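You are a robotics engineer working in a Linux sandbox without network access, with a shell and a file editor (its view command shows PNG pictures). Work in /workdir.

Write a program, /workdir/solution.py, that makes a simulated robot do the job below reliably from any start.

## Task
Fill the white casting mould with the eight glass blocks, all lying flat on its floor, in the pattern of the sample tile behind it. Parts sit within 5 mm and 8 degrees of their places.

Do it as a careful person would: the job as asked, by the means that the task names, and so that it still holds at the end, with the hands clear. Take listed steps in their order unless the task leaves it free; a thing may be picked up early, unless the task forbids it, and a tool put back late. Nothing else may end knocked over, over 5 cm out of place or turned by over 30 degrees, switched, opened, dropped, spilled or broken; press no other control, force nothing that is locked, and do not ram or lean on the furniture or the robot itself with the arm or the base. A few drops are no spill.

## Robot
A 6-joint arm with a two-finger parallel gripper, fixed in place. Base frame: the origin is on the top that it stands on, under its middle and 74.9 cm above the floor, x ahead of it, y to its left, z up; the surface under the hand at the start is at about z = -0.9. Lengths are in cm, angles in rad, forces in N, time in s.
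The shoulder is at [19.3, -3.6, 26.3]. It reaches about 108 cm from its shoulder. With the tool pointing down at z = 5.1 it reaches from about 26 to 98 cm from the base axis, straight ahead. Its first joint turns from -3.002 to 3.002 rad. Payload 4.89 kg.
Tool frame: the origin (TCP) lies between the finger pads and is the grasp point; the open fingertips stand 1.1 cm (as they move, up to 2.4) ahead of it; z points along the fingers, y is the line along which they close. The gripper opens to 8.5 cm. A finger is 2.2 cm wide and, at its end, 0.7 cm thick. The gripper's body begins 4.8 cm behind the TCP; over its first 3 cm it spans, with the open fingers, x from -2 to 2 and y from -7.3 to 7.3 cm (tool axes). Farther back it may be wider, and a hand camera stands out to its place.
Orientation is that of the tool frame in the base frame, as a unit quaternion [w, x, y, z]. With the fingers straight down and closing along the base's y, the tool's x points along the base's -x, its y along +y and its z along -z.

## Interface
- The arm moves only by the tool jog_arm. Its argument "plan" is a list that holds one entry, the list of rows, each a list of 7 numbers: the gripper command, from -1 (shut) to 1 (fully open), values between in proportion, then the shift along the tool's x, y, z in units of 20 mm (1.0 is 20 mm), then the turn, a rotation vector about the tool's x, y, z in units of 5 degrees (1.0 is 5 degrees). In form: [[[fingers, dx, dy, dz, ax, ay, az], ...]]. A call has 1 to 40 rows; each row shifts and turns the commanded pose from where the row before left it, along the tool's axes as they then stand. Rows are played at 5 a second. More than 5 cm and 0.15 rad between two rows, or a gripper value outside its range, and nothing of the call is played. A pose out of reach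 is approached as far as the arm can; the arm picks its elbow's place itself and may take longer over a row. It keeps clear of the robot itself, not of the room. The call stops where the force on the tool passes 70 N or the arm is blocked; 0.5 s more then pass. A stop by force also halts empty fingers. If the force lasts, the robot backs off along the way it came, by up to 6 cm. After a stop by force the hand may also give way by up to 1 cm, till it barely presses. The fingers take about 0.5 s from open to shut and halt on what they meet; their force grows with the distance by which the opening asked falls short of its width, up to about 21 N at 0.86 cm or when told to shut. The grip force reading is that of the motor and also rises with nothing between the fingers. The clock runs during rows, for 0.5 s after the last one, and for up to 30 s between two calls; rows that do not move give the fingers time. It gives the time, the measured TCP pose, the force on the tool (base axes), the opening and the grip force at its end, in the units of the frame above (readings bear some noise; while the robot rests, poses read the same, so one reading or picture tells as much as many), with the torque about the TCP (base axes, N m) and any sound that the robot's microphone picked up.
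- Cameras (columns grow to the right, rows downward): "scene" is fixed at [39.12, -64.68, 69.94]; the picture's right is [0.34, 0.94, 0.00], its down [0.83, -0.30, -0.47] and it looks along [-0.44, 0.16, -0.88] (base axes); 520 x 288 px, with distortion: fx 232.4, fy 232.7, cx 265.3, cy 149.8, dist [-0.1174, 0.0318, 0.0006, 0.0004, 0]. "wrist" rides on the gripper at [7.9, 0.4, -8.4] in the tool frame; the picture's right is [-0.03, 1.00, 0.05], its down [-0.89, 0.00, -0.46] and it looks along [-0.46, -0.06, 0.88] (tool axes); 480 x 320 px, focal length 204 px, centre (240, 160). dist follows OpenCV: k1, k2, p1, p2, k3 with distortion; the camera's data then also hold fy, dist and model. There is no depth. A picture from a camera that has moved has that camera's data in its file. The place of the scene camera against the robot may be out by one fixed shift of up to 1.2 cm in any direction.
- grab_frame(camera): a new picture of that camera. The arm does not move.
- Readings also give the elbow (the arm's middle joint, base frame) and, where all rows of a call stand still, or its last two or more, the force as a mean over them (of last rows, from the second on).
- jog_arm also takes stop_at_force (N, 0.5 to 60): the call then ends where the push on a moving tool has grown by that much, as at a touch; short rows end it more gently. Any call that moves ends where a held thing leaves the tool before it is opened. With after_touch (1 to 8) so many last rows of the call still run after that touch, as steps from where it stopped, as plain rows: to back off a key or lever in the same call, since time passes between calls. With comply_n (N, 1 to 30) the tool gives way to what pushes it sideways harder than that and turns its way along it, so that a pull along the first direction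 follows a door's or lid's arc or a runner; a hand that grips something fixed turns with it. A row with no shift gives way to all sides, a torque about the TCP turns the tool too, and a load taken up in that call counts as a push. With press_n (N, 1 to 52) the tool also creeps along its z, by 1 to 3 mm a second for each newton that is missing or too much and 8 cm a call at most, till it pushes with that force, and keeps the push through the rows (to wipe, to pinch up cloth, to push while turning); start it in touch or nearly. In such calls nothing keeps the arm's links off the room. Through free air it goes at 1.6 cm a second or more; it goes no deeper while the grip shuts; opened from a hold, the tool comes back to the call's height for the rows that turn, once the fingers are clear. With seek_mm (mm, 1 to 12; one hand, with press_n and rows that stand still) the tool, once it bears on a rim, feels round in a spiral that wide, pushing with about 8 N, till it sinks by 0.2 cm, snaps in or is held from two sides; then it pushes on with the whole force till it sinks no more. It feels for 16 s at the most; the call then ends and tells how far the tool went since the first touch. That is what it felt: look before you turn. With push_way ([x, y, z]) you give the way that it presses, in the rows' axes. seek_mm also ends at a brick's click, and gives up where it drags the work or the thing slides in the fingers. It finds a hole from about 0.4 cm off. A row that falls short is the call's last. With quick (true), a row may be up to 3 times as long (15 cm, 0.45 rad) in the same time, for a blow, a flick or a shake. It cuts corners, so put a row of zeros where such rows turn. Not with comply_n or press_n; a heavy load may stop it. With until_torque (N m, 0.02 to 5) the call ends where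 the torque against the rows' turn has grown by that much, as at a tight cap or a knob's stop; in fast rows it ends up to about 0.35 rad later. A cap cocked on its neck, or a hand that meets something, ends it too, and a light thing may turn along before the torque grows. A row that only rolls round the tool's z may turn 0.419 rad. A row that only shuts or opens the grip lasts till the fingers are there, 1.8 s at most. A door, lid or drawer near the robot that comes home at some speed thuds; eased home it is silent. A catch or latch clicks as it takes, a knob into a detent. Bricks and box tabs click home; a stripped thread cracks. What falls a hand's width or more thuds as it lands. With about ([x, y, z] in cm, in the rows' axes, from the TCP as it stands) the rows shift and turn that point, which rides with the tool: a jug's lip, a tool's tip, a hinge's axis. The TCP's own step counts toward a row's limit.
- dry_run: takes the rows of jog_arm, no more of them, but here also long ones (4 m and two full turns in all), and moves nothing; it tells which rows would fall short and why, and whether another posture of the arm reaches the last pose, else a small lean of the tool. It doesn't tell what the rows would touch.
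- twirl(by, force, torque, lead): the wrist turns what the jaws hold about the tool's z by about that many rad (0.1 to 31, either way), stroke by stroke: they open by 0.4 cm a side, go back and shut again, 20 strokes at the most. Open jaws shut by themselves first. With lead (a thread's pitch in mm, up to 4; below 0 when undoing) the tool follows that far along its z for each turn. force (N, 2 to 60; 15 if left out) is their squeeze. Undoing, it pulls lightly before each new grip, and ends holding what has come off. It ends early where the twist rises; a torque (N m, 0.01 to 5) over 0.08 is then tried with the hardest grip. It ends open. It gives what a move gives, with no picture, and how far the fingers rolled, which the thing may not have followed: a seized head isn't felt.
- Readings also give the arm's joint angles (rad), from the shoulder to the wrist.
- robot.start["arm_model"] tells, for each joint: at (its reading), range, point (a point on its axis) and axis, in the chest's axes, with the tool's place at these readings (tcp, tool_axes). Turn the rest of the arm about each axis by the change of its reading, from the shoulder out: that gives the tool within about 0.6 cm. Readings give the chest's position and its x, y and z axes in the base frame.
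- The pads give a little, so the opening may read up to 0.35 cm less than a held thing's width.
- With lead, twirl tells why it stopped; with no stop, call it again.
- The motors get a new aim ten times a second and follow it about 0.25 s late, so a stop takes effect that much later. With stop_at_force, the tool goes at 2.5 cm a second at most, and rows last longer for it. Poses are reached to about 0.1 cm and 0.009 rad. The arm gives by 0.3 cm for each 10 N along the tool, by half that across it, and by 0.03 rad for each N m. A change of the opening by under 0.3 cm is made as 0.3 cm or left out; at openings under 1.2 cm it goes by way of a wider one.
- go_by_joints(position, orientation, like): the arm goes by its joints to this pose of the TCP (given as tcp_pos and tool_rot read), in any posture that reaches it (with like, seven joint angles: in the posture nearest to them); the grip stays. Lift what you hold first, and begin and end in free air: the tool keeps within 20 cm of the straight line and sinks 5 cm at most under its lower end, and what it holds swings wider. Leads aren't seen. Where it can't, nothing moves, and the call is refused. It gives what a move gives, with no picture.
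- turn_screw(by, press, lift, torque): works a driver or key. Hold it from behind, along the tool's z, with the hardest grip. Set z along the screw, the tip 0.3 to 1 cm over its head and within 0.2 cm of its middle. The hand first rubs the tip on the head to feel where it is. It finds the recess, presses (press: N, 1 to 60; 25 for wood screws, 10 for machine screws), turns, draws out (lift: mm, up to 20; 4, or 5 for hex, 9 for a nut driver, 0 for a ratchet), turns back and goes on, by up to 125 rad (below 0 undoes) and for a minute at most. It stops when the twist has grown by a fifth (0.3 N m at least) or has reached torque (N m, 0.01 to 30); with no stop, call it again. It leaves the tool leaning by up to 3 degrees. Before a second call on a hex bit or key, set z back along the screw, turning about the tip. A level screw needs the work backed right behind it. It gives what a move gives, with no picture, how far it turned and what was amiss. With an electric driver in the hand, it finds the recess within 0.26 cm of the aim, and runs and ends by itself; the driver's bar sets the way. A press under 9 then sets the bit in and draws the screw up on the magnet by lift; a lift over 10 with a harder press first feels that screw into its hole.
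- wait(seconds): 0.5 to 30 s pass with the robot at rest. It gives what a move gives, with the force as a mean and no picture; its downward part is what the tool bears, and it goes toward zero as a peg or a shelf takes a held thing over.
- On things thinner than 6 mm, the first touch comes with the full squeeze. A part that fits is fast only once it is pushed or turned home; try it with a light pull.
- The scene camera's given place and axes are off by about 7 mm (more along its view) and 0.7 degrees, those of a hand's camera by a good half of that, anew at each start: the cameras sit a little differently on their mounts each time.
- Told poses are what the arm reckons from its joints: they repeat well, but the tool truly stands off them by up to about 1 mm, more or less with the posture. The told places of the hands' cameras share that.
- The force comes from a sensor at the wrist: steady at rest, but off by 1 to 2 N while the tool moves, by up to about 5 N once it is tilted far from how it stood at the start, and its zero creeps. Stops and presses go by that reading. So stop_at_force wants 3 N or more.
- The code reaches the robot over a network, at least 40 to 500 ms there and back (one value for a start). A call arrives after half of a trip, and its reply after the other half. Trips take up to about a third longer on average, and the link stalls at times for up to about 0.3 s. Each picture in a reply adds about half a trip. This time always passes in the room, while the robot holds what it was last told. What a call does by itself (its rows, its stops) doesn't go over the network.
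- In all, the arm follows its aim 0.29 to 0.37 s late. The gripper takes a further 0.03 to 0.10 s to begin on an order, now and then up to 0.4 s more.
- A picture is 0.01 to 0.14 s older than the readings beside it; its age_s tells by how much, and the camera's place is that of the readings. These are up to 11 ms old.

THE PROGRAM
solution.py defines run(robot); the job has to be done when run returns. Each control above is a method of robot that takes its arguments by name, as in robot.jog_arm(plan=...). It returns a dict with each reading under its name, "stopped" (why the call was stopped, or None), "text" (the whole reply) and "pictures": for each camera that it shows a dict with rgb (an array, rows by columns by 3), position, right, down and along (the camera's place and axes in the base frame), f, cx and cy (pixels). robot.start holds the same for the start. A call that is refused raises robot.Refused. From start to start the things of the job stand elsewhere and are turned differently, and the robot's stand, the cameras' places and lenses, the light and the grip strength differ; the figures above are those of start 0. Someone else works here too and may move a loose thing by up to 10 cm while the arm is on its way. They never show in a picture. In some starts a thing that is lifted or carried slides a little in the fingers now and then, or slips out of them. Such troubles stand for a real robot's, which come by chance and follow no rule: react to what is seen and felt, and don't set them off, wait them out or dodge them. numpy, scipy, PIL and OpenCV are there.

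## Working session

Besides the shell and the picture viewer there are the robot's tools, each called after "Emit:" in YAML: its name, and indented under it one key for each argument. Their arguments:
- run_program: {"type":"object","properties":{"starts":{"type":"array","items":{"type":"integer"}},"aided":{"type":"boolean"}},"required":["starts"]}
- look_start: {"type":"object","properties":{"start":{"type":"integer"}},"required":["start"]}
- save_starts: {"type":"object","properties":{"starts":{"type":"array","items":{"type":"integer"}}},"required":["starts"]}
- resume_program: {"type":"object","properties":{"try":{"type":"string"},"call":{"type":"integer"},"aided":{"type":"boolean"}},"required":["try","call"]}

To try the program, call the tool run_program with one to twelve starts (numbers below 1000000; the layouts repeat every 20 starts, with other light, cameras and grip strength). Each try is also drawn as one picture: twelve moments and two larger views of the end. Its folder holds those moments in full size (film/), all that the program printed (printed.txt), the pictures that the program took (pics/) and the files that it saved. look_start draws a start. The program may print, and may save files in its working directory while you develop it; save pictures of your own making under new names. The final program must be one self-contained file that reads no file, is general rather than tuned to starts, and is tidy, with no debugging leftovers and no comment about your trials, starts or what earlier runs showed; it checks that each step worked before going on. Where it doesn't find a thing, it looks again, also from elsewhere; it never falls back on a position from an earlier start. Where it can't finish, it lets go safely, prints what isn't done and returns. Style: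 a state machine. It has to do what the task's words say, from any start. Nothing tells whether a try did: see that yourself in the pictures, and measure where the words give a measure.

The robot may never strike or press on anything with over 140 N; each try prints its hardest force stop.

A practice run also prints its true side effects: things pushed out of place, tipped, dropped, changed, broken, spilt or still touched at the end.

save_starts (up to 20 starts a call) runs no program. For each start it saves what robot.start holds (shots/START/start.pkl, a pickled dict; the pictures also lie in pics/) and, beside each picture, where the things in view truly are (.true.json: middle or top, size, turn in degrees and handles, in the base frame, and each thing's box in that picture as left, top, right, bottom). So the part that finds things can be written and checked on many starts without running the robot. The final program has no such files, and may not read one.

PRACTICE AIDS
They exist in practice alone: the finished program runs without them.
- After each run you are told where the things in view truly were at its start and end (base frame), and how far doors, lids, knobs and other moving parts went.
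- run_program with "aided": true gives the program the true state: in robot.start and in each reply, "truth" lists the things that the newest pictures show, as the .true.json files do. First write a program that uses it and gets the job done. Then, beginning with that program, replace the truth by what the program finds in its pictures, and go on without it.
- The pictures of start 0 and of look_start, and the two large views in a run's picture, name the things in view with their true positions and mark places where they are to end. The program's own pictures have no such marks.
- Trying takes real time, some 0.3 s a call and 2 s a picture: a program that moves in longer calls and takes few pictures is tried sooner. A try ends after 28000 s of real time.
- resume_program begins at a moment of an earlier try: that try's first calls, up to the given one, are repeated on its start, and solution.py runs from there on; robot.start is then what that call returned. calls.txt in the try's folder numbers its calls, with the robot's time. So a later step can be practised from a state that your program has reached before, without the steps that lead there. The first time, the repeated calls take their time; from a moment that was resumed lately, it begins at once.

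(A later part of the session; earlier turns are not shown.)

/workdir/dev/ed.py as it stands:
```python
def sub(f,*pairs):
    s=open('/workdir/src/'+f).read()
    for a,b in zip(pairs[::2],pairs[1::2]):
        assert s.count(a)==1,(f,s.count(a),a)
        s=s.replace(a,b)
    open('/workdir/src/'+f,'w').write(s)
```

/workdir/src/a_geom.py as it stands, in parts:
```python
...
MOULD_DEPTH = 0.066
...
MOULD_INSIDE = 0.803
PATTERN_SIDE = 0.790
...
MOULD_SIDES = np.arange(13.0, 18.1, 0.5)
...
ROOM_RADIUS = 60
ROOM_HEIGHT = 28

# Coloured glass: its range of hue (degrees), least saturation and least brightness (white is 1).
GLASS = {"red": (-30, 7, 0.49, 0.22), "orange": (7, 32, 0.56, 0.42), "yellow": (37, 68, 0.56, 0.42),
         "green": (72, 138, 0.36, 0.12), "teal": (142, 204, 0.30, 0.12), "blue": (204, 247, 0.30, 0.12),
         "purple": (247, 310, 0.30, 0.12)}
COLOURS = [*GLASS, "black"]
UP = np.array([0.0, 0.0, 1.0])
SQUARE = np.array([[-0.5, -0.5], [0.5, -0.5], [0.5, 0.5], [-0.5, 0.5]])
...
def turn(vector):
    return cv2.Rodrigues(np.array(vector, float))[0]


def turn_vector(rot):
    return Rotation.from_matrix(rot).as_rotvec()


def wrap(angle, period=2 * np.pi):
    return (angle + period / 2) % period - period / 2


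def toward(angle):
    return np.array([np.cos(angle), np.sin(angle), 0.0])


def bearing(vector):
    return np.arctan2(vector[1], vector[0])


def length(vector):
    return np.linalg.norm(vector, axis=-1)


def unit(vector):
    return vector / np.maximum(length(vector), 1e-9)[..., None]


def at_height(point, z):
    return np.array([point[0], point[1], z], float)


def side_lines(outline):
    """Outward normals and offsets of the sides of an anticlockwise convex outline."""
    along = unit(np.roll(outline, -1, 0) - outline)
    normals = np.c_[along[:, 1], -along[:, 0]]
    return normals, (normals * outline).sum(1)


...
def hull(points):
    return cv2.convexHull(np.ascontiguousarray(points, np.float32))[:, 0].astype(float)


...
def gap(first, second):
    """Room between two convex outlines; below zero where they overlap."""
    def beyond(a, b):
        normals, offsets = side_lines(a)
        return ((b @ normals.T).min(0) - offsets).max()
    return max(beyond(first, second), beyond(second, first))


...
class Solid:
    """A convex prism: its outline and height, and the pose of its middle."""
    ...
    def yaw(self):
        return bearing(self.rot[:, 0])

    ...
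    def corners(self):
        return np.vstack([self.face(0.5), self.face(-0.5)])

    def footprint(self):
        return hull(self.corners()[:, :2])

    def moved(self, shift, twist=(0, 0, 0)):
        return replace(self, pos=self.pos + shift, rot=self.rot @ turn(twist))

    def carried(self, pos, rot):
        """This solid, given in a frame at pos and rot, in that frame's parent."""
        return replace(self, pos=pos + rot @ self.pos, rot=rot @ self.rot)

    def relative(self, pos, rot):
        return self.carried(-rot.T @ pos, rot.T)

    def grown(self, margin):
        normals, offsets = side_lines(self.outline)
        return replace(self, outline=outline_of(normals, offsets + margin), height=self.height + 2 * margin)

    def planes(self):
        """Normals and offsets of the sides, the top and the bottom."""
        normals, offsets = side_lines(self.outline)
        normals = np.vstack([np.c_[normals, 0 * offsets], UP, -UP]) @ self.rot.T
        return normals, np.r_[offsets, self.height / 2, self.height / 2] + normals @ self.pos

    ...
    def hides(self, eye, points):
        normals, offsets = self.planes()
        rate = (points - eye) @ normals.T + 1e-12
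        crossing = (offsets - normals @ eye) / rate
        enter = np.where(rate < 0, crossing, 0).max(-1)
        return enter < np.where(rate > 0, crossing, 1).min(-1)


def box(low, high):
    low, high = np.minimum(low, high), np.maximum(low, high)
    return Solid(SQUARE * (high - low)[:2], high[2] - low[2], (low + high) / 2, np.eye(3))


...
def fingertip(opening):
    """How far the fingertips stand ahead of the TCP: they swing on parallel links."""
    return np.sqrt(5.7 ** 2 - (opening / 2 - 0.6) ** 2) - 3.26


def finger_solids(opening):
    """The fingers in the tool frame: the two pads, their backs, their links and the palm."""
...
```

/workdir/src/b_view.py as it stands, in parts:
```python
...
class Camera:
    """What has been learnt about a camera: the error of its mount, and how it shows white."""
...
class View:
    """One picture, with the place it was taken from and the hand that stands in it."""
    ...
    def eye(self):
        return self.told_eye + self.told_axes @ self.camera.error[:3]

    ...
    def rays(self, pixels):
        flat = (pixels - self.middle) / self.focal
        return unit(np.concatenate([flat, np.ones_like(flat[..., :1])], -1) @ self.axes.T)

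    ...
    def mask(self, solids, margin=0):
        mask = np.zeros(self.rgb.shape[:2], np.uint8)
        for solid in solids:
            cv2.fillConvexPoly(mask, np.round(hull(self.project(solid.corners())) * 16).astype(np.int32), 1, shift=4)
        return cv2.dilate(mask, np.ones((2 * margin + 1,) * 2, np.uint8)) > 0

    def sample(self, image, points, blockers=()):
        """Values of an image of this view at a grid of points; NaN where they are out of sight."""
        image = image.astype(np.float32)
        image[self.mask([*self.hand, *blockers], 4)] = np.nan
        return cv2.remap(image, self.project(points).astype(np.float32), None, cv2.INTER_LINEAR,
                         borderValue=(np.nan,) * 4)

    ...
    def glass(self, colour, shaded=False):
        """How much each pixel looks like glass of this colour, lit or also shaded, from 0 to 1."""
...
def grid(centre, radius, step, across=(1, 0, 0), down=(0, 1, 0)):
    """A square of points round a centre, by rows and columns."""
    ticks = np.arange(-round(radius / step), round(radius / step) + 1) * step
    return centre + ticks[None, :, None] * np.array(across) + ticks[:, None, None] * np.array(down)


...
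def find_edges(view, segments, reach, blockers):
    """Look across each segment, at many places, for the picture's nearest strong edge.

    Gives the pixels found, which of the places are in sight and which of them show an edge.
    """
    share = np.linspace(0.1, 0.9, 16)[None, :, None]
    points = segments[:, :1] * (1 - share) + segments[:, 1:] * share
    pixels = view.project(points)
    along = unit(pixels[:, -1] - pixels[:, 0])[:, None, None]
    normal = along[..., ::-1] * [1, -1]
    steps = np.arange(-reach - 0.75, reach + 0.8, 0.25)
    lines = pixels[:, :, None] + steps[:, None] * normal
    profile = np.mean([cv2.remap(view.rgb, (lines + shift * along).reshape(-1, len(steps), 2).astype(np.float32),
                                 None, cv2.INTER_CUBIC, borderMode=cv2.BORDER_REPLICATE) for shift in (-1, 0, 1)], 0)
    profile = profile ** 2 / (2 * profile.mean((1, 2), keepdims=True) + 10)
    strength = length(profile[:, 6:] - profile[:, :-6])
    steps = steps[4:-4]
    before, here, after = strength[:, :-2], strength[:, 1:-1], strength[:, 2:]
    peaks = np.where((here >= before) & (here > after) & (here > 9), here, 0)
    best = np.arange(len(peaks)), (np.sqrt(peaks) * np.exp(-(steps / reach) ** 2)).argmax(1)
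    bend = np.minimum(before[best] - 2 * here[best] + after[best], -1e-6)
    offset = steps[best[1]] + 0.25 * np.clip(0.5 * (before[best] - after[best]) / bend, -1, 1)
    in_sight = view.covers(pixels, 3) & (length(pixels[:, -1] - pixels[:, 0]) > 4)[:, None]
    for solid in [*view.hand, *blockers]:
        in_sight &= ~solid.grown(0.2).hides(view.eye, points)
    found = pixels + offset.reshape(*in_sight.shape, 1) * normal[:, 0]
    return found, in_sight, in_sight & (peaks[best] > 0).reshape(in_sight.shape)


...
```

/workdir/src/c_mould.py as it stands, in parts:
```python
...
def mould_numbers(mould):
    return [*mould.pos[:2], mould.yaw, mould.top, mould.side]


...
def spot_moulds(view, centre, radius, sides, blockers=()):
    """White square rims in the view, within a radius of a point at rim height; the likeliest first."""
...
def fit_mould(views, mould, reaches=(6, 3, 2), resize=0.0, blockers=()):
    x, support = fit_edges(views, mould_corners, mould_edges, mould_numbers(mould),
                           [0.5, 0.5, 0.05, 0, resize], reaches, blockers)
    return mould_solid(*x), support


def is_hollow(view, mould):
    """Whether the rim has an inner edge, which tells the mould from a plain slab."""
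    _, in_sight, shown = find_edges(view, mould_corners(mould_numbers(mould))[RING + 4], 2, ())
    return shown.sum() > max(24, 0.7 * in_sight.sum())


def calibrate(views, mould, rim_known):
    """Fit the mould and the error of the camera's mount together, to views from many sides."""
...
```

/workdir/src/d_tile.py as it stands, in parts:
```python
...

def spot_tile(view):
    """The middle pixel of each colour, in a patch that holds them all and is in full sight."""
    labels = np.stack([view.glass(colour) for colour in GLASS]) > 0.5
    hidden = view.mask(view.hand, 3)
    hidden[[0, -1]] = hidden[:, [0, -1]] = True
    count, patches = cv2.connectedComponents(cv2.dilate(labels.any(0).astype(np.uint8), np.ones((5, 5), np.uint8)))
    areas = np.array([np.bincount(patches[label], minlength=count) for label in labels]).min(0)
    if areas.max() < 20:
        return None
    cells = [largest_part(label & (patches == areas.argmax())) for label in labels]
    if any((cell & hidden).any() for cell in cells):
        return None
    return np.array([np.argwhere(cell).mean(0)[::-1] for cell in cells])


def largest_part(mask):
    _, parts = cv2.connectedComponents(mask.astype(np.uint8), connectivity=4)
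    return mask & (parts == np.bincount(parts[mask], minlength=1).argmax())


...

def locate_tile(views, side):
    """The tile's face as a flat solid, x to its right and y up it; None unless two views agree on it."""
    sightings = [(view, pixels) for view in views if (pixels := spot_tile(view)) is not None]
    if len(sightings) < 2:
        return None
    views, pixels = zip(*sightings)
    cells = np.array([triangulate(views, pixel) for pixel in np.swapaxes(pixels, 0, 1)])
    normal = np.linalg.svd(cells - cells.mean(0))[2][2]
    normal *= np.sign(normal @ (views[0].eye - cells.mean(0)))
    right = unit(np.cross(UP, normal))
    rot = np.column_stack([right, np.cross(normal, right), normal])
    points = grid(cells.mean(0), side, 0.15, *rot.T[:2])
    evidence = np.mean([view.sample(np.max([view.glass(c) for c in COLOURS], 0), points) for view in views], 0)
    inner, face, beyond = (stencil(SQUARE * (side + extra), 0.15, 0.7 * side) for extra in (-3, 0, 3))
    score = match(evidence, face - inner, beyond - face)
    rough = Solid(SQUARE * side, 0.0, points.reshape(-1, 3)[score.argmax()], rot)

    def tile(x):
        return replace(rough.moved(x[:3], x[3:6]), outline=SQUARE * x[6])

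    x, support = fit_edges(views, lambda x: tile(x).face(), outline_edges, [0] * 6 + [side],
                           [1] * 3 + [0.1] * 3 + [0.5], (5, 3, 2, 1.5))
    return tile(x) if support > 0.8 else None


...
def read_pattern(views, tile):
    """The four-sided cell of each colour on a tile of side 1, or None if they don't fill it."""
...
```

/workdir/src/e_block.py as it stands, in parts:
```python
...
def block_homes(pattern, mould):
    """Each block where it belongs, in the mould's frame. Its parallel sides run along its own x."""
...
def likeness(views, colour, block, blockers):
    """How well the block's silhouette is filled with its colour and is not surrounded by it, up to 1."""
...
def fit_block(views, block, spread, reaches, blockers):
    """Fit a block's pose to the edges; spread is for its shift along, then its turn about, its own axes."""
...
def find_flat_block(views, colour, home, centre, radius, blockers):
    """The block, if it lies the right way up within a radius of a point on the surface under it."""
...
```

```bash
cd /workdir; cat > src/f_room.py <<'EOF'

# ---------------------------------------------------------------- the arm's shape, and room for it
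# A pose is six numbers: the TCP, the heading (where the hand's camera looks), and the lean of the
# tool about its own x and y.

SHOULDER = np.array([6.0, 0.0, 26.3])
UPPER_ARM, FOREARM, WRIST_OFFSET, WRIST_LINK, TOOL_LENGTH = 42.5, 39.2, 13.4, 10.0, 24.2
ROLL_LIMIT = 2.97
HAND_BALLS = np.array([  # x, y, z and radius in the tool frame: fingers, links, palm, stem, camera
    *[(0, y, 0.8, 1.5) for y in (-2.8, 2.8)], *[(0, y, -2.8, 2.0) for y in (-4, 4)],
    *[(0, y, -6.6, 2.3) for y in (-4.8, -2, 2, 4.8)], *[(0, 0, z, 4.4) for z in (-10.5, -15, -19.5)],
    *[(8.3, y, -9.8, 2.8) for y in (-1, 1)], (5.0, 0, -12.5, 2.5)])
LOAD_BALLS = np.array([(x, 0, 2.0, 2.4) for x in (-1.8, 1.8)])


def axes_of(pose):
    back = -toward(pose[3])
    return np.column_stack([back, np.cross(back, UP), -UP]) @ turn([pose[4], pose[5], 0])


def pose_of(pos, axes):
    """The pose with these tool axes, its heading taken within the roll range of the wrist."""
    swing = np.cross(-UP, axes[:, 2])
    swing = unit(swing) * np.arctan2(length(swing), -axes[2, 2])
    upright = turn(-swing) @ axes
    swivel = arm_bearing(pos - TOOL_LENGTH * axes[:, 2])
    return np.r_[pos, swivel + wrap(bearing(-upright[:, 0]) - swivel), (swing @ upright)[:2]]


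def pointing(pos, heading, lean=0.0):
    return pose_of(pos, axes_of([0, 0, 0, heading, 0, lean]))


def shifted(pose, shift):
    return np.r_[pose[:3] + shift, pose[3:]]


def arm_bearing(wrist):
    out = (wrist - SHOULDER)[:2]
    return bearing(out) - np.arcsin(min(WRIST_OFFSET / length(out), 1))


def wrist_points(pose):
    """The last three joints of the arm, from the tool inward."""
    along = axes_of(pose)[:, 2]
    wrist = pose[:3] - TOOL_LENGTH * along
    sideways = toward(arm_bearing(wrist) + np.pi / 2)
    knuckle = wrist - WRIST_LINK * unit(np.cross(along, sideways))
    return np.array([wrist, knuckle, knuckle - WRIST_OFFSET * sideways])


def overreach(pose):
    return length(wrist_points(pose)[2] - SHOULDER) - (UPPER_ARM + FOREARM - 1.2)


def in_reach(pose):
    wrist = wrist_points(pose)[0]
    return overreach(pose) < 0 and length((wrist - SHOULDER)[:2]) > 29 and abs(arm_bearing(wrist) - pose[3]) < ROLL_LIMIT


def steps_along(waypoints, stride, swing=0.14):
    """Poses along straight legs, the first one left out."""
    poses = []
    for a, b in zip(waypoints, waypoints[1:]):
        count = int(np.ceil(max(length(b[:3] - a[:3]) / stride, length(b[3:] - a[3:]) / swing) - 1e-6))
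        poses.extend(np.linspace(a, b, count + 1)[1:])
    return poses


def bare_table(view, tint):
    """Pixels that surely show the bare table: one wide, smooth area of its tint."""
    smooth = np.log(cv2.GaussianBlur(view.rgb, (0, 0), 1.0) + 12)
    slope = length(np.concatenate(np.gradient(smooth, axis=(0, 1)), -1))
    shade = (smooth - tint).mean(2)
    plain = (slope < 0.05) & (length(smooth - tint - shade[..., None]) < 0.09) & (shade > -1.0) & (shade < 0.55)
    core = ndimage.binary_erosion(plain & ~view.mask(view.hand, 6), iterations=4, border_value=1)
    return ndimage.binary_dilation(largest_part(core), iterations=4)


class Room:
    """The space over the table that tall things may take up: all that no two views saw through."""

    def __init__(self, views, centre, low_things, tile=None):
        self.ground = ground = grid(centre, ROOM_RADIUS, 1.0)
        shown = np.array([view.sample(np.log(cv2.blur(view.rgb, (3, 3)) + 12), ground) for view in views])
        tint = np.nanmedian(shown[:, length(ground - centre) < 25].reshape(-1, 3), 0)
        bare = [bare_table(view, tint) for view in views]
        seen_through = [sum(view.sample(mask, ground + z * UP) > 0.9 for view, mask in zip(views, bare)) >= 2
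                        for z in range(ROOM_HEIGHT)]
        heights = ndimage.grey_closing((~np.logical_or.accumulate(seen_through)).sum(0), 3).astype(float)
        for thing in low_things:
            normals, offsets = side_lines(thing.footprint())
            heights[(ground[..., :2] @ normals.T - offsets).max(-1) < 3] = 0
        if tile is not None:
            ahead = np.cross(UP, tile.rot[:, 0])
            along, across = (ground - tile.pos) @ ahead, (ground - tile.pos) @ tile.rot[:, 0]
            easel = (np.abs(across) < 0.72 * tile.side) & (np.abs(along) < 0.68 * tile.side)
            slope = np.minimum(tile.pos[2] + along * np.tan(tile.tilt), tile.top + 1) - centre[2]
            heights[easel] = np.maximum(slope, 0)[easel]
        self.heights = heights
        self.distance = ndimage.distance_transform_edt(np.arange(ROOM_HEIGHT + 12)[:, None, None] >= heights) - 0.5

    def free(self, points):
        """How far each point is from the nearest thing."""
        cells = np.moveaxis((points - self.ground[0, 0])[..., ::-1], -1, 0)
        return ndimage.map_coordinates(self.distance, cells, order=1, mode="nearest")

    def clearance(self, pose, loaded=False):
        hand = np.vstack([LOAD_BALLS, HAND_BALLS]) if loaded else HAND_BALLS
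        wrist = wrist_points(pose)
        forearm = wrist[2] + 10 * unit(SHOULDER + 10 * UP - wrist[2])
        points = np.vstack([pose[:3] + hand[:, :3] @ axes_of(pose).T, wrist, (wrist[1:] + wrist[:-1]) / 2, forearm])
        radii = np.r_[hand[:, 3], [4.6] * 6]
        above_fingers = np.r_[hand[:, 2] < -5, [True] * 6]
        return min((self.free(points) - radii).min(), (points[:, 2] - radii)[above_fingers].min() - self.ground[0, 0, 2])

EOF
cat > src/g_arm.py <<'EOF'

# ---------------------------------------------------------------- moving

def opening_command(opening):
    return float(np.clip(2 * opening / FULL_OPENING - 1, -1, 1))


class Arm:
    """Moves the tool through poses, keeping track of the pose that the robot was last told."""

    def __init__(self, robot):
        self.robot = robot
        self.reading = robot.start
        self.aim = self.pose
        self.fingers = 1.0
        self.camera = Camera()
        self.mounts = []
        self.room = None
        self.view_of(robot.start)

    @property
    def pose(self):
        axes = Rotation.from_quat(np.roll(self.reading["tool_rot"], -1)).as_matrix()
        return pose_of(np.array(self.reading["tcp_pos"], float), axes)

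    @property
    def opening(self):
        return self.reading["grip_width"]

    @property
    def mount(self):
        """The told place and axes of the hand's camera in the tool frame, averaged over all readings."""
        mean = np.mean(self.mounts, 0)
        return mean[:, 0], Rotation.from_matrix(mean[:, 1:]).as_matrix()

    def view_of(self, reply):
        view = View(reply["pictures"]["wrist"], self.camera)
        self.mounts.append(axes_of(self.pose).T @ np.column_stack([view.told_eye - self.pose[:3], view.told_axes]))
        view.hand = [part.carried(*self.tool_in(view)) for part in finger_solids(self.opening)]
        return view

    def tool_in(self, view):
        """The TCP and the tool's axes at the time of a view."""
        place, axes = self.mount
        rot = view.told_axes @ axes.T
        return view.told_eye - rot @ place, rot

    def look(self):
        return self.view_of(self.robot.grab_frame(camera="wrist"))

    def looking(self, eye, target):
        """The pose that puts the camera at a place, with a target in sight just short of the fingers."""
        place, axes = self.mount
        sight = target - eye
        lean = np.arccos(axes[2, 2]) - np.arccos(-unit(sight)[2]) - 0.12
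        rot = axes_of([0, 0, 0, bearing(sight), 0, lean])
        return pose_of(eye - rot @ place, rot)

    def rows(self, poses):
        rows = []
        for a, b in zip([self.aim, *poses], poses):
            back = axes_of(a).T
            rows.append(np.r_[self.fingers, back @ (b - a)[:3] / 2, np.degrees(turn_vector(back @ axes_of(b))) / 5].tolist())
        return rows

    def play(self, poses, **options):
        """Go through the poses, one to a row. False if the arm was stopped or fell short."""
        for first in range(0, len(poses), MAX_ROWS):
            chunk = poses[first:first + MAX_ROWS]
            self.reading = self.robot.jog_arm(plan=[self.rows(chunk)], **options)
            miss = self.pose - chunk[-1]
            if self.reading["stopped"] or length(miss[:3]) > 0.8 or length(miss[3:]) > 0.06:
                self.aim = self.pose
                return False
            self.aim = chunk[-1] + 0.25 * miss
        return True

    def move(self, *waypoints, stride=3.0):
        return self.play(steps_along([self.aim, *waypoints], stride) + [waypoints[-1]])

    def feel(self, goal, force=5.0, stride=0.2):
        """Move slowly, and stop at a touch. True if the way was free."""
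        return self.play(steps_along([self.aim, goal], stride, 0.03) + [goal], stop_at_force=force)

    def grip(self, opening):
        self.fingers = opening_command(opening)
        self.play([self.aim] * 3)

    def passable(self, waypoints):
        poses = steps_along([self.aim, *waypoints], 12.0, 0.5)[:MAX_ROWS - 1] + [waypoints[-1]]
        return "every row is in reach" in self.robot.dry_run(plan=[self.rows(poses)])["text"]

    def clearance(self, waypoints):
        if self.room is None:
            return np.inf
        poses = [waypoints[0], *steps_along(waypoints, 2.0, 0.2)]
        return min(self.room.clearance(pose, loaded=self.fingers == -1) for pose in poses)

    def routes(self, goal, floor):
        """Ways to a pose that keep the TCP over a height: low and direct ones first."""
        start, ways = self.aim, []
        lowest = max(min(start[2], goal[2]), floor)
        sideways = toward(bearing(goal - start) + np.pi / 2)
        for rise, detour, turned in product((0, 4, 9, 15, 24), (0, 7, -7, 14, -14, 22, -22), (0.5, 0.0, 1.0, None)):
            ends = [np.r_[pose[:2], max(pose[2], min(lowest + rise, CRUISE + 2)), pose[3:]] for pose in (start, goal)]
            ends = [shifted(pose, -max(overreach(pose), 0) * 1.3 * toward(bearing(pose[:3] - SHOULDER))) for pose in ends]
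            middle = (ends[0] + ends[1])[:3] / 2 + detour * sideways
            bends = [np.r_[middle, start[3:] + share * (goal - start)[3:]] for share in ((0, 1) if turned is None else (turned,))]
            ways.append((2 * rise + abs(detour) + 3 * (turned != 0.5), [ends[0], *bends, ends[1], goal]))
        return [way for _, way in sorted(ways, key=lambda way: way[0])]

    def route(self, goal, floor):
        """The best way that is in reach and clear of the room's things, or None."""
        if not in_reach(goal):
            return None
        wanted = min(MARGIN, self.clearance([self.aim]), self.clearance([goal])) - 0.3
        tight, tries = [], 0
        for way in self.routes(goal, floor):
            clearance = self.clearance([self.aim, *way])
            if clearance < wanted:
                tight.append((clearance, way))
            elif self.passable(way):
                return way
            elif (tries := tries + 1) >= 8:
                return None
        tight = sorted(tight, key=lambda way: -way[0])[:4]
        return next((way for clearance, way in tight if clearance > wanted - MARGIN and self.passable(way)), None)

    def travel(self, goal, floor):
        way = self.route(goal, floor)
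        return way is not None and self.move(*way)

EOF
cat > src/h_plan.py <<'EOF'

# ---------------------------------------------------------------- grips and slots

@dataclass
class Grip:
    pose: np.ndarray
    width: float
    opening: float
    exact: bool     # square to the block and shallow, so that the block can go into the mould
    cost: float


def pad_points(inner, outer):
    """Points that fill the space which the fingers sweep between two openings, in the tool frame."""
    tip = fingertip(inner)
    return np.array([(x, sign * y, tip - back) for back, thick in ((0, 0.7), (0.5, 0.7), (1.1, 1.4), (2.2, 1.4), (3.5, 1.4))
                     for x in np.linspace(-1.1, 1.1, 7) for y in np.linspace(inner / 2 + 0.1, outer / 2 + thick, 5)
                     for sign in (1, -1)])


def room_round(points, solids):
    return min((points @ normals.T - offsets).max(1).min() for normals, offsets in (solid.planes() for solid in solids))


def mould_parts(mould):
    """The mould's floor and four walls."""
    outer, inner, rim = mould.side / 2, MOULD_INSIDE * mould.side / 2, mould.height / 2
    floor = box([-outer, -outer, -rim], [outer, outer, rim - MOULD_DEPTH * mould.side])
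    walls = [box([inner, -outer, -rim], [outer, outer, rim]).carried(np.zeros(3), turn(n * np.pi / 2 * UP)) for n in range(4)]
    return [part.carried(mould.pos, mould.rot) for part in [floor, *walls]]


def pinches(block):
    """Middle, direction and width, in the block's frame, of a pinch by its sides, its faces and its ends."""
    normals, offsets = side_lines(block.outline)
    xs = np.sort(block.outline[:, 0])
    middle_y = (block.outline[:, 1].min() + block.outline[:, 1].max()) / 2
    spare = max((xs[2] - xs[1]) / 2 - 1.15, 0)
    x = np.clip(0, xs[1:3].mean() - spare, xs[1:3].mean() + spare)
    left, right = normals[:, 0].argmin(), normals[:, 0].argmax()
    along = unit(normals[right] - normals[left])
    reach = [(offsets[i] + 1.1 * abs(normals[i] @ (along[::-1] * [1, -1]))) / abs(normals[i] @ along) for i in (left, right)]
    return {"sides": (np.array([x, middle_y, 0]), np.array([0.0, 1.0, 0.0]), block.side),
            "faces": (np.zeros(3), UP, block.height),
            "ends": (at_height(along * (reach[1] - reach[0]) / 2, 0), at_height(along, 0), sum(reach))}


def righted(block):
    """The turn that lays the block the right way up; from upside down, there is none in one go."""
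    axis = np.cross(block.rot[:, 2], UP)
    return turn(unit(axis) * block.tilt)


def grips(block, depth, obstacles):
    """The grips on a block that leave the fingers clear of the obstacles; depth is that of an exact one."""
    found = []
    normals, offsets = block.planes()
    for (kind, (middle, closing, width)), sign, lean in product(pinches(block).items(), (1, -1), LEANS):
        middle, closing = block.pos + block.rot @ middle, sign * block.rot @ closing
        if abs(closing[2]) > 0.6:
            continue
        down = unit(closing * closing[2] - UP)
        axes = np.column_stack([np.cross(closing, down), closing, down]) @ turn([0, lean, 0])
        rate = -normals @ axes[:, 2]
        surface = ((offsets - normals @ middle)[rate > 1e-6] / rate[rate > 1e-6]).min()
        exact = kind == "sides" and lean == 0 and block.tilt < 0.06
        for bite, spare in product((depth,) if exact else (1.7, 1.4, 1.1, 0.8, 0.6), (1.8, 1.2, 0.7)):
            pos = middle + (bite - surface - fingertip(width)) * axes[:, 2]
            if width + spare <= FULL_OPENING and room_round(pos + pad_points(width, width + spare) @ axes.T, obstacles) > 0.12:
                cost = (1.8 - spare) + (0 if exact else 6 + 5 * abs(lean) + 3 * (kind == "ends") + 2 * (1.7 - bite))
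                found.append(Grip(pose_of(pos, axes), width, width + spare, exact, cost))
                break
    return found


def walls_touched(home, mould):
    """Which wall the block borders along the mould's x and y: -1, 1 or 0 for none."""
    outline = home.footprint()
    return (outline.max(0) > 0.38 * mould.side).astype(int) - (outline.min(0) < -0.38 * mould.side)


def filling_order(homes, mould):
    """Blocks that have a wall beside one finger go first, while there is still room for the other.

    Of these, the corner blocks come last: they slide in like wedges.
    """
    def rank(colour):
        walls = walls_touched(homes[colour], mould)
        return abs(walls @ homes[colour].rot[:2, 1]) < 0.5, np.abs(walls).sum(), -homes[colour].pos[1].round()
    return sorted(homes, key=rank)


def way_in(home, neighbours, mould):
    """Where to lower a block with the most room round it, and where to slide it to, in the mould's frame."""
    outline = home.footprint()
    inner = MOULD_INSIDE * mould.side / 2
    walls = walls_touched(home, mould)
    snug = walls * (inner - WALL_GAP - np.abs(outline).max(0))
    shifts = grid(np.zeros(3), 0.8, 0.025).reshape(-1, 3)[:, :2]
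    room = inner - np.abs(outline + shifts[:, None]).max((1, 2))
    for neighbour in neighbours:
        normals, offsets = side_lines(hull((neighbour.footprint()[:, None] - outline).reshape(-1, 2)))
        room = np.minimum(room, (shifts @ normals.T - offsets).max(1))
    best = (np.minimum(room, 0.3) - 0.03 * length(shifts - snug)).argmax()
    return home.moved(at_height(shifts[best], 0)), home.moved(at_height(snug, 0)), room[best]

EOF
cat > src/i_job.py <<'EOF'

# ---------------------------------------------------------------- the job

class Job:
    """The state machine. Each state is a method that returns the next state, or None at the end."""

    def __init__(self, robot):
        self.robot = robot
        self.arm = Arm(robot)
        self.mould = None
        self.tile = None
        self.pattern = None
        self.overviews = []     # views from high up, which show where there is room
        self.homes = {}         # colour: the block where it belongs, in the mould's frame
        self.seated = {}        # colour: the block as it was seen at home, in the mould's frame
        self.loose = {}         # colour: the block where it was last seen elsewhere
        self.colour = None      # the block that is being worked on
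        self.grip = None
        self.held = None        # that block in the tool frame
        self.held_seen = None
        self.visits = {}

    def run(self):
        state = self.find_mould
        while state is not None:
            key = state.__name__, self.colour
            self.visits[key] = self.visits.get(key, 0) + 1
            LOG(self.arm.reading["clock"], *key)
            state = state()

    def tries(self, state, colour=None):
        return self.visits.get((state.__name__, colour or self.colour), 0)

    # ---- helpers

    @property
    def table(self):
        return self.mould.bottom

    def in_room(self, solid):
        return solid.carried(self.mould.pos, self.mould.rot)

    def blocks(self, but=None):
        placed = {colour: self.in_room(block) for colour, block in self.seated.items()}
        return [block for colour, block in {**placed, **self.loose}.items() if colour != but]

    def obstacles(self, but=None):
        return self.blocks(but) + mould_parts(self.mould)

    def travel(self, goal):
        """Go to a pose, with the fingers and their load above the mould and the blocks on the way."""
        hanging = 2.6 if self.held is None else self.held.top
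        return self.arm.travel(goal, max(thing.top for thing in self.obstacles()) + hanging + 0.9)

    def look_from(self, poses):
        return [self.arm.look() for pose in poses if self.arm.clearance([pose]) > 1 and self.travel(pose)]

    def ring(self, centre, radius, count):
        """Poses on a circle that look inward, in the order of the wrist's roll from its nearer end."""
        headings = arm_bearing(centre) + (np.arange(count) + 0.5 - count / 2) * 2 * np.pi / (count + 0.4)
        poses = [pointing(centre - radius * toward(heading), heading) for heading in headings]
        return poses if self.arm.aim[3] < headings.mean() else poses[::-1]

    def map_room(self):
        self.arm.room = Room(self.overviews, at_height(self.mould.pos, self.table), [self.mould, *self.blocks()], self.tile)

    def track_mould(self, views, load=()):
        """Bring the mould's pose up to date, also if it has been moved. False if the views don't show it."""
        blockers = [*self.blocks(), *load]
        mould, support = fit_mould(views, self.mould, blockers=blockers)
        if support < 0.85:
            spots = spot_moulds(views[-1], at_height(self.mould.pos, self.mould.top), 14, [self.mould.side], load)
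            fits = [fit_mould(views[-1:], spot, blockers=load) for spot in spots[:2]]
            mould, support = max([(mould, support), *fits], key=lambda fit: fit[1])
        LOG("  mould", mould.pos - self.mould.pos, np.degrees(wrap(mould.yaw - self.mould.yaw, np.pi / 2)), support)
        if support > 0.7:
            self.face_mould(mould, self.mould.yaw)
        return support > 0.7

    def face_mould(self, mould, yaw):
        """Take the mould's frame in the quarter turn nearest to a yaw."""
        self.mould = replace(mould, rot=turn((yaw + wrap(mould.yaw - yaw, np.pi / 2)) * UP))

    def find_block(self, views, colour, centre, radius):
        """Note where the block lies, near a point. False if the views don't show it."""
        blockers = self.obstacles(but=colour)
        self.loose.pop(colour, None)
        support, score, block = find_flat_block(views, colour, self.homes[colour], at_height(centre, self.table), radius, blockers)
        LOG("  block", colour, support, score, None if block is None else (block.pos, np.degrees(block.yaw)))
        if support > 0.6 and score > 0.35:
            self.loose[colour] = block
        return colour in self.loose

    def placing(self, block):
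        """The pose that brings the held block to this place."""
        axes = block.rot @ self.held.rot.T
        return pose_of(block.pos - axes @ self.held.pos, axes)

    # ---- getting to know the scene

    def find_mould(self):
        self.arm.move(np.r_[self.arm.aim[:2], CRUISE, self.arm.aim[3:]])
        if self.tries(self.find_mould) == 1:
            view = View(self.robot.start["pictures"]["scene"], Camera())
        elif self.tries(self.find_mould) <= 8:
            self.arm.travel(pointing(self.arm.aim[:3], 0.9 * (self.tries(self.find_mould) - 2), -0.3), CRUISE)
            view = self.arm.look()
        else:
            return self.withdraw
        spots = spot_moulds(view, at_height(SHOULDER, 2.0), 80, MOULD_SIDES[2::3])
        for spot in [spot for spot in spots[:6] if has_glass_nearby(view, spot)][:2]:
            heading = self.arm.aim[3]
            if not self.arm.travel(pointing(at_height(spot.pos, CRUISE) + 2 * toward(heading), heading), CRUISE):
                continue
            view = self.arm.look()
            for rough in spot_moulds(view, at_height(spot.pos, spot.top), 14, MOULD_SIDES)[:2]:
                mould, support = fit_mould([view], rough, (4, 2.5, 2), resize=1.0)
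                if support > 0.8 and is_hollow(view, mould):
                    self.mould = mould
                    self.arm.camera.white = np.nanmedian(view.sample(view.rgb, grid(mould.pos, 4, 0.5)), (0, 1))
                    return self.survey
        return self.find_mould

    def survey(self):
        self.overviews = self.look_from(self.ring(at_height(self.mould.pos, CRUISE), 16, 8))
        if len(self.overviews) >= 4:
            mould, support = calibrate(self.overviews, self.mould, rim_known=False)
            LOG("  survey", len(self.overviews), mould_numbers(mould), support, self.arm.camera.error)
            if support > 0.85:
                self.mould = mould
                self.map_room()
                return self.read_sample
        self.arm.camera.error = np.zeros(6)
        return self.find_mould

    def read_sample(self):
        if self.tries(self.read_sample) > 5:
            return self.withdraw
        side = PATTERN_SIDE * self.mould.side
        guess = self.tile or guess_tile(self.overviews, self.mould)
        if guess is None:
            return self.survey
        raised = (4, 4, 0, 7, 2)[self.tries(self.read_sample) - 1]
        eyes = [guess.pos + guess.rot @ (across, raised, 24) for across in (-4.5, 0, 4.5)]
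        views = self.look_from([self.arm.looking(eye, guess.pos) for eye in eyes])
        self.tile, support = locate_tile(views, side)
        LOG("  tile", len(views), support, self.tile and (self.tile.pos, np.degrees(self.tile.yaw), np.degrees(self.tile.tilt), self.tile.side / side))
        if support < 0.8 or abs((eyes[1] - self.tile.pos) @ self.tile.rot[:, 0]) > 2:
            return self.read_sample
        self.pattern = read_pattern(views, self.tile)
        if self.pattern is None:
            return self.read_sample
        behind = unit(at_height(self.tile.pos - self.mould.pos, 0)) + toward(self.tile.yaw + np.pi / 2)
        self.face_mould(self.mould, bearing(behind) - np.pi / 2)
        self.map_room()
        return self.measure_mould

    def measure_mould(self):
        """Touch the mould's floor for its height, then fit the mould and the camera's mount from close by."""
        if self.tries(self.measure_mould) > 4:
            return self.withdraw
        arm = self.arm
        poses = self.ring(self.mould.pos + 18 * UP, -3, 4)
        views = self.look_from(poses[:1])
        if not views or not self.track_mould(views):
            return self.measure_mould
        above = pointing(at_height(self.mould.pos, self.mould.top + fingertip(0) + 1.2), poses[0][3])
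        arm.fingers = -1.0
        touched = self.travel(above) and not arm.feel(shifted(above, -3.8 * UP), force=4, stride=0.1)
        touch = arm.pose[:3] - fingertip(0) * UP
        arm.move(shifted(arm.aim, 5 * UP))
        arm.grip(FULL_OPENING)
        views += self.look_from(self.ring(self.mould.pos + 9 * UP, -3, 4))
        if not touched or len(views) < 4:
            return self.measure_mould
        before = arm.camera.error
        rise = (touch[2] + MOULD_DEPTH * self.mould.side - self.mould.top) * UP
        arm.camera.error = before + np.r_[rise @ views[0].told_axes, 0, 0, 0]
        mould, support = calibrate(views, self.mould.moved(rise), rim_known=True)
        LOG("  close", touch, rise[2], mould_numbers(mould), support, arm.camera.error)
        if support < 0.92:
            arm.camera.error = before
            return self.measure_mould
        self.mould = mould
        self.homes = block_homes(self.pattern, mould)
        for colour in self.homes:
            self.find_block(self.overviews, colour, mould.pos, 45)
        self.map_room()
        return self.choose

    # ---- one block after another

    def choose(self):
        for colour in filling_order(self.homes, self.mould):
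            if colour not in self.seated and self.tries(self.approach, colour) < 14 and self.tries(self.search, colour) < 6:
                self.colour = colour
                return self.approach if colour in self.loose else self.search
        return self.withdraw

    def search(self):
        self.arm.fingers = 1.0
        views = self.look_from(self.ring(at_height(self.mould.pos, CRUISE), 16, 8))
        self.track_mould(views)
        self.find_block(views, self.colour, self.mould.pos, 50)
        return self.choose

    def hemmed_in(self):
        """Whether blocks in the mould leave no room for a finger beside this one."""
        home = self.homes[self.colour]
        middle, _, width = pinches(home)["sides"]
        fingers = box(middle - [1.1, width / 2 + 1.2, 1], middle + [1.1, width / 2 + 1.2, 1]).carried(home.pos, home.rot)
        return any(gap(fingers.footprint(), self.homes[colour].footprint()) < -0.2 for colour in self.seated)

    def approach(self):
        """Stand over the block, ready to grip it, and see that it is still there."""
        arm, block = self.arm, self.loose[self.colour]
        table = box([-200, -200, self.table - 5], [200, 200, self.table])
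        choices = grips(block, (0.33 if self.hemmed_in() else 0.44) * block.height, [table, *self.obstacles(but=self.colour)])
        choices = [(arm.clearance([grip.pose, shifted(grip.pose, 5 * UP)]), grip) for grip in choices
                   if in_reach(grip.pose) and in_reach(shifted(grip.pose, 5 * UP))]
        choices.sort(key=lambda choice: choice[1].cost + 4 * max(MARGIN - choice[0], 0) + self.awkwardness(choice[1]))
        for clearance, grip in choices[:12]:
            LOG("  grip", clearance, grip)
            above = shifted(grip.pose, max(block.top + 1.2 + fingertip(0) - grip.pose[2], 2.0) * UP)
            arm.fingers = opening_command(grip.opening + 1.5)
            if clearance < -1 or not self.travel(above) or not arm.passable([grip.pose]):
                continue
            if not self.find_block([arm.look()], self.colour, block.pos, 12):
                return self.search
            seen = self.loose[self.colour]
            if length(seen.corners() - block.corners()).max() > 0.5:
                return self.choose
            change = seen.rot @ block.rot.T
            self.grip = replace(grip, pose=pose_of(seen.pos + change @ (grip.pose[:3] - block.pos), change @ axes_of(grip.pose)))
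            return self.grasp
        return self.search

    def awkwardness(self, grip):
        """How near the end of its roll the wrist would be, with the block at home in this grip."""
        home = self.in_room(self.homes[self.colour])
        roll = abs(wrap(grip.pose[3] + home.yaw - self.loose[self.colour].yaw - arm_bearing(home.pos)))
        return grip.exact * (0.2 * roll + 50 * (roll > ROLL_LIMIT - 0.1))

    def grasp(self):
        arm, grip = self.arm, self.grip
        arm.fingers = opening_command(grip.opening)
        above = np.r_[grip.pose[:2], arm.aim[2], grip.pose[3:]]
        arm.play([above] * 3)
        if arm.feel(grip.pose, stride=0.3):
            arm.grip(0)
            LOG("  width", arm.opening, grip.width, arm.pose - grip.pose)
            if abs(arm.opening - grip.width) < (0.3 if grip.exact else 1.2):
                view = arm.look()
                tool = arm.tool_in(view)
                self.held = self.loose.pop(self.colour).relative(*tool)
                if not grip.exact:
                    return self.set_aside
                self.held = self.held.carried(*tool).relative(tool[0], axes_of(grip.pose))
                seen, support = fit_block([view], self.held.carried(*tool), [0.1, 0.1, 0, 0, 0, 0], (5, 3, 2), ())
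                LOG("  held", self.held.pos, seen.relative(*tool).pos, support)
                self.held = seen.relative(*tool)
                self.held_seen, _ = self.see_held(view)
                return self.carry
            arm.grip(grip.opening)
        arm.move(above)
        return self.choose

    def see_held(self, view):
        tool = self.arm.tool_in(view)
        seen, support = fit_block([view], self.held.carried(*tool), [0.3, 0.03, 0.3, 0, 0.1, 0], (10, 6, 3, 2), ())
        return seen.relative(*tool), support

    def holding(self):
        return self.arm.opening > self.grip.width - 1.5

    def lost(self):
        LOG("  LOST", self.arm.reading["text"])
        self.held = None
        return self.search

    def carry(self):
        """Bring the block over its place, and see how it and the mould lie now."""
        entry, _, _ = way_in(self.homes[self.colour], self.seated.values(), self.mould)
        over = self.in_room(entry).moved((entry.height + 0.9) * UP)
        arrived = self.travel(self.placing(over))
        if not self.holding():
            return self.lost
        if not arrived or self.tries(self.carry) > 8:
            return self.set_aside
        view = self.arm.look()
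        seen, support = self.see_held(view)
        LOG("  slide", seen.pos - self.held_seen.pos, np.degrees(turn_vector(seen.rot @ self.held_seen.rot.T)), support)
        before = self.mould
        if not self.track_mould([view], [seen.carried(*self.arm.tool_in(view))]):
            return self.set_aside
        return self.insert if length(self.mould.corners() - before.corners()).max() < 0.5 else self.carry

    def insert(self):
        arm = self.arm
        entry, snug, room = way_in(self.homes[self.colour], self.seated.values(), self.mould)
        if len(self.seated) == len(self.homes) - 1:
            snug = entry
        down, home = (self.placing(self.in_room(block)) for block in (entry, snug))
        pads = pad_points(arm.opening, arm.opening + 1.0) @ axes_of(home).T
        lift = next(z for z in np.arange(0.06, 4, 0.02)
                    if min(room_round(pose[:3] + z * UP + pads, self.obstacles()) for pose in (down, home)) > 0.14)
        down, home = shifted(down, lift * UP), shifted(home, lift * UP)
        above = np.r_[down[:2], arm.aim[2], down[3:]]
        arm.move(above)
        free = arm.feel(down)
        LOG("  in", room, entry.pos - snug.pos, lift, free, arm.pose - down, arm.reading["ft_force"])
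        if not self.holding():
            return self.lost
        if not free and arm.pose[2] > down[2] + 0.3:
            arm.move(above)
            return self.carry
        arm.feel(np.r_[home[:2], max(home[2], arm.aim[2]), home[3:]], force=10, stride=0.15)
        LOG("  slid", arm.pose - home, arm.reading["ft_force"])
        arm.grip(arm.opening + 1.0)
        self.held = None
        self.seated[self.colour] = snug
        arm.move(shifted(arm.aim, 4 * UP), stride=1.5)
        return self.inspect

    def inspect(self):
        """Look into the mould from two sides, and see that each block in it lies flat at home."""
        self.arm.fingers = 1.0
        heading = self.arm.aim[3]
        centre = self.mould.pos + 9 * UP + 4.5 * toward(heading)
        views = self.look_from([pointing(centre + across * toward(heading + np.pi / 2), heading) for across in (-3.5, 3.5)])
        self.track_mould(views)
        for colour, block in list(self.seated.items()):
            blockers = self.obstacles(but=colour)
            free, support = fit_block(views, self.in_room(block), [0.2] * 3 + [0.1] * 3, (5, 3, 2), blockers)
            flat, support2 = fit_block(views, self.in_room(block), [0.1, 0.1, 0, 0, 0, 0.03], (3, 2), blockers)
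            self.seated[colour] = flat.relative(self.mould.pos, self.mould.rot)
            LOG("  seat", colour, self.seated[colour].pos - self.homes[colour].pos, np.degrees(self.seated[colour].yaw), free.top - flat.top, support, support2, likeness(views, colour, flat, blockers))
        return self.choose

    def set_aside(self):
        """Lay the held block on a free patch of the table, where it can be gripped afresh."""
        arm, room = self.arm, self.arm.room
        spots = room.ground[::2, ::2].reshape(-1, 3)
        space = np.min([(spots[:, :2] @ normals.T - offsets).max(1)
                        for normals, offsets in (side_lines(thing.footprint()) for thing in [self.mould, *self.blocks()])], 0)
        cost = (3 * np.maximum(8 - np.minimum(space, room.free(spots)), 0) + 2 * np.maximum(14 - room.free(spots + 10 * UP), 0)
                + np.maximum(np.abs(length((spots - SHOULDER)[:, :2]) - 62) - 16, 0)
                + 0.1 * length(spots - arm.aim[:3]) + 0.2 * length(spots - self.mould.pos))
        block = self.held.carried(arm.aim[:3], axes_of(arm.aim))
        for spot in spots[np.argsort(cost)[:60:10]]:
            swivel = turn((arm_bearing(spot) - arm_bearing(block.pos)) * UP)
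            laid = replace(block, pos=spot, rot=swivel @ righted(block) @ block.rot)
            laid = laid.moved((self.table + 0.05 - laid.bottom) * UP)
            if self.travel(self.placing(laid.moved(1.5 * UP))):
                break
            if not self.holding():
                return self.lost
        else:
            return self.withdraw
        arm.feel(self.placing(laid), force=4)
        arm.grip(self.grip.width + 1.8)
        self.held = None
        self.loose[self.colour] = laid
        arm.move(shifted(arm.aim, 4 * UP))
        return self.choose

    def withdraw(self):
        self.arm.move(shifted(self.arm.aim, 8 * UP))
        missing = [colour for colour in COLOURS if colour not in self.seated]
        print("Not done; not in place: " + ", ".join(missing) if missing else "All eight blocks lie in the mould.")
        return None


def run(robot):
    Job(robot).run()
EOF
cd dev; python - <<'EOF'
from ed import sub
sub('a_geom.py','ROOM_HEIGHT = 28','''ROOM_HEIGHT = 28
CRUISE = 32.0
MARGIN = 2.5
FULL_OPENING = 8.52
MAX_ROWS = 40
LEANS = np.radians([0, -10, 10, -20, 20, -30, 30, -40, -50, -60])''')
sub('c_mould.py','def is_hollow','''def has_glass_nearby(view, mould):
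    points = grid(mould.pos, 30, 0.5)
    return sum((view.sample(view.glass(colour, shaded=True), points) > 0.5).sum() > 15 for colour in GLASS) >= 5


def is_hollow''')
sub('d_tile.py','''        return None
    views, pixels = zip''','''        return None, 0.0
    views, pixels = zip''','''    return tile(x) if support > 0.8 else None''','''    return tile(x), support''',
'[0.1] * 3 + [0.5]','[0.1] * 3 + [0.1]',
'def locate_tile','''def guess_tile(views, mould):
    """Roughly where the tile stands: at about its own height, leaning back and facing the mould."""
    side = PATTERN_SIDE * mould.side
    places = []
    for view in views:
        pixels = spot_tile(view, whole=False)
        if pixels is not None:
            ray = view.rays(pixels.mean(0))
            places.append(view.eye + ray * (mould.bottom + side - view.eye[2]) / min(ray[2], -0.01))
    places = [place for place in places if length(place - mould.pos) < 55]
    if not places:
        return None
    place = np.median(places, 0)
    return Solid(SQUARE * side, 0.0, place, turn((bearing(place - mould.pos) - np.pi / 2) * UP) @ turn([1.0, 0, 0]))


def locate_tile''','def spot_tile(view):','def spot_tile(view, whole=True):','    if any((cell & hidden)','    if whole and any((cell & hidden)',
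'in a patch that holds them all and is in full sight.','in a patch that holds them all; if whole, none may be cut off.')
sub('b_view.py','''    for solid in [*view.hand, *blockers]:
        in_sight &= ~solid.grown(0.2).hides(view.eye, points)''','''    for solid in [*(part.grown(0.15) for part in view.hand), *blockers]:
        in_sight &= ~solid.hides(view.eye, points + 0.12 * UP)''')
EOF
cat > rec.py <<'EOF'


# ======== development recorder
import pickle as _pickle, traceback as _tb
np.set_printoptions(precision=2, suppress=True, linewidth=200)
_log = []
def _fmt(a):
    if isinstance(a, (float, np.floating)): return '%.2f' % a
    if isinstance(a, (list, tuple)): return '(' + ' '.join(_fmt(x) for x in a) + ')'
    if isinstance(a, Grip): return _fmt([a.pose, a.width, a.opening, a.exact, a.cost])
    return str(a)
def LOG(*a): _log.append(' '.join(_fmt(x) for x in a) + ('   #%d' % len(_Rec.calls) if not isinstance(a[0], str) else ''))
class _Rec:
    calls = []
    def __init__(s, r): s.r = r; s.start = r.start; s.Refused = r.Refused
    def __getattr__(s, n):
        def f(**k):
            o = getattr(s.r, n)(**k); s.calls.append((n, k, o))
            if o.get('stopped'): LOG('  STOP', o['stopped'][:110], o.get('ft_force'))
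            if n == 'dry_run' and 'every row' not in o['text']: LOG('  DRY', o['text'][:130].replace('\n', ' '))
            for key in o:
                if key not in s.start and key not in ('taken',) and n == 'jog_arm' and 'mean' not in key: LOG('  KEY', key[:80], str(o[key])[:80])
            return o
        return f
_run = run
def run(robot):
    _Rec.calls.clear(); _log.clear()
    r = _Rec(robot)
    try: _run(r)
    except Exception: print(_tb.format_exc()[-600:]); _log.append(_tb.format_exc())
    finally:
        _pickle.dump((dict(robot.start), r.calls), open('rec.pkl', 'wb')); open('log.txt', 'w').write('\n'.join(_log) + '\n')
EOF
cat > build.sh <<'EOF'
#!/bin/bash
cd /workdir; cat src/*.py dev/rec.py $1 > solution.py; python -c "import solution"; wc -l solution.py
EOF
chmod +x build.sh; ./build.sh; cat > t.py <<'EOF'
from lib import *
for s in range(20):
    st=data.start(s); T=data.views(s)[0]['T']['casting mould']; v=View(st['pictures']['scene'],Camera())
    c=spot_moulds(v,at_height(SHOULDER,2.),80,MOULD_SIDES[2::3])
    print(s,[(round(float(length(m.pos[:2]-T['centre'][:2]))),int(has_glass_nearby(v,m)),int(in_reach(pointing(at_height(m.pos,32),arm_bearing(m.pos))))) for m in c[:6]])
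EOF
cd ..; python dev/t.py
```

```text
1408 solution.py
0 [(0, 1, 1), (76, 1, 1), (76, 1, 1), (83, 1, 1), (49, 0, 1), (39, 1, 1)]
1 [(1, 1, 1), (76, 1, 1), (48, 1, 1), (99, 0, 1), (75, 0, 1), (67, 1, 0)]
2 [(1, 1, 1), (73, 1, 0), (38, 1, 0), (51, 0, 1), (89, 0, 1), (101, 0, 0)]
3 [(2, 1, 1), (69, 0, 1), (50, 0, 1), (64, 0, 1), (90, 0, 1)]
4 [(0, 1, 1), (54, 0, 1), (57, 0, 1), (54, 0, 1)]
5 [(1, 1, 1), (75, 1, 1), (76, 1, 1), (68, 1, 1), (53, 0, 1), (63, 0, 1)]
6 [(0, 1, 1), (83, 1, 1), (91, 1, 1), (102, 1, 1), (131, 0, 0), (70, 0, 1)]
7 [(1, 1, 1), (77, 1, 1), (77, 0, 1), (108, 0, 1), (137, 0, 0), (104, 0, 1)]
8 [(0, 1, 1), (78, 1, 1), (97, 0, 1), (86, 0, 1), (86, 0, 1), (78, 0, 1)]
9 [(1, 1, 1), (83, 0, 1), (86, 0, 1), (97, 1, 1), (98, 1, 1), (76, 1, 1)]
10 [(1, 1, 1), (92, 0, 1), (108, 0, 0), (73, 0, 1), (118, 0, 0)]
11 [(0, 1, 1), (32, 0, 1)]
12 [(1, 1, 1), (66, 0, 0), (36, 1, 1)]
13 [(1, 1, 1)]
14 [(1, 1, 1), (101, 0, 1), (73, 1, 0), (111, 0, 1), (99, 0, 1), (118, 0, 1)]
15 [(0, 1, 1), (76, 1, 0), (73, 0, 1), (105, 0, 1), (80, 1, 1), (63, 0, 1)]
16 [(1, 1, 1), (76, 1, 1), (83, 0, 1), (93, 0, 1), (102, 0, 1), (110, 0, 1)]
17 [(1, 1, 1), (49, 0, 1), (65, 0, 0), (60, 0, 1), (44, 0, 1), (55, 0, 0)]
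18 [(1, 1, 1), (76, 0, 1), (75, 1, 0), (63, 1, 1), (61, 0, 1), (65, 0, 0)]
19 [(4, 1, 1), (78, 0, 1), (112, 0, 1), (61, 1, 1), (82, 0, 0), (65, 1, 1)]
```

Emit:
run_program:
  starts: [1,4]
  aided: true

```text
start 1: the program ran to its end; ended at 51 s after 59 calls; force stops 0; side effects: none; picture: runs/009_start1/film.png
truly, at the start (base frame, cm): casting mould middle [39.8, -50.4, 1.1], turned 48.0 degrees; blue glass block middle [29.2, -25.5, 1.0], turned 28.0 degrees; teal glass block middle [54.8, -63.6, 1.0], turned 76.0 degrees; green glass block middle [20.1, -33.5, 1.0], turned -74.0 degrees; orange glass block middle [52.4, -76.2, 1.0], turned 25.0 degrees; yellow glass block middle [37.9, -29.8, 1.0], turned -71.0 degrees; purple glass block middle [26.7, -64.9, 1.0], turned 105.0 degrees; red glass block middle [46.7, -64.9, 1.0], turned -158.0 degrees; black glass block middle [44.4, -23.4, 1.0], turned -175.0 degrees; clay pot middle [27.5, -7.5, 2.3], turned -85.0 degrees; pen pot middle [58.3, -11.2, 4.9], turned 77.0 degrees; sample board middle [64.1, -45.2, 8.5], turned -57.0 degrees; blue glass puck middle [41.5, 1.4, 0.9], turned -47.0 degrees; support bar middle [26.3, 4.7, 0.7], turned 6.0 degrees
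truly, at the end (base frame, cm): casting mould middle [39.8, -50.4, 1.1], turned 48.0 degrees; blue glass block middle [29.2, -25.5, 1.0], turned 28.0 degrees; teal glass block middle [54.8, -63.6, 1.0], turned 76.0 degrees; green glass block middle [20.1, -33.5, 1.0], turned -74.0 degrees; orange glass block middle [52.4, -76.2, 1.0], turned 25.0 degrees; yellow glass block middle [37.9, -29.8, 1.0], turned -71.0 degrees; purple glass block middle [26.7, -64.9, 1.0], turned 105.0 degrees; red glass block middle [46.7, -64.9, 1.0], turned -158.0 degrees; black glass block middle [44.4, -23.4, 1.0], turned -175.0 degrees; sample board middle [64.1, -45.2, 8.5], turned -57.0 degrees
Not done; not in place: red, orange, yellow, green, teal, blue, purple, black

start 4: the program ran to its end; ended at 31 s after 29 calls; force stops 0; side effects: none; picture: runs/009_start4/film.png
truly, at the start (base frame, cm): casting mould middle [32.6, -58.8, 0.3], turned -80.0 degrees; blue glass block middle [34.1, -43.2, 0.2], turned 16.0 degrees; teal glass block middle [46.8, -75.9, 0.2], turned 122.0 degrees; green glass block middle [16.9, -56.1, 0.2], turned 22.0 degrees; orange glass block middle [44.4, -90.2, 0.2], turned -119.0 degrees; yellow glass block middle [43.4, -50.0, 0.2], turned -77.0 degrees; purple glass block middle [13.7, -73.5, 0.2], turned -92.0 degrees; red glass block middle [36.0, -74.7, 0.2], turned -51.0 degrees; black glass block middle [44.5, -38.7, 0.2], turned -174.0 degrees; kitchen roll middle [3.3, -95.3, 10.6], turned -149.0 degrees
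truly, at the end (base frame, cm): casting mould middle [32.6, -58.8, 0.3], turned -80.0 degrees; blue glass block middle [34.1, -43.2, 0.2], turned 16.0 degrees; teal glass block middle [46.8, -75.9, 0.2], turned 122.0 degrees; green glass block middle [16.9, -56.1, 0.2], turned 22.0 degrees; orange glass block middle [44.4, -90.2, 0.2], turned -119.0 degrees; yellow glass block middle [43.4, -50.0, 0.2], turned -77.0 degrees; purple glass block middle [13.7, -73.5, 0.2], turned -92.0 degrees; red glass block middle [36.0, -74.7, 0.2], turned -51.0 degrees; black glass block middle [44.5, -38.7, 0.2], turned -174.0 degrees; sample board middle [57.0, -58.3, 7.3], turned -72.0 degrees
Not done; not in place: red, orange, yellow, green, teal, blue, purple, black
```

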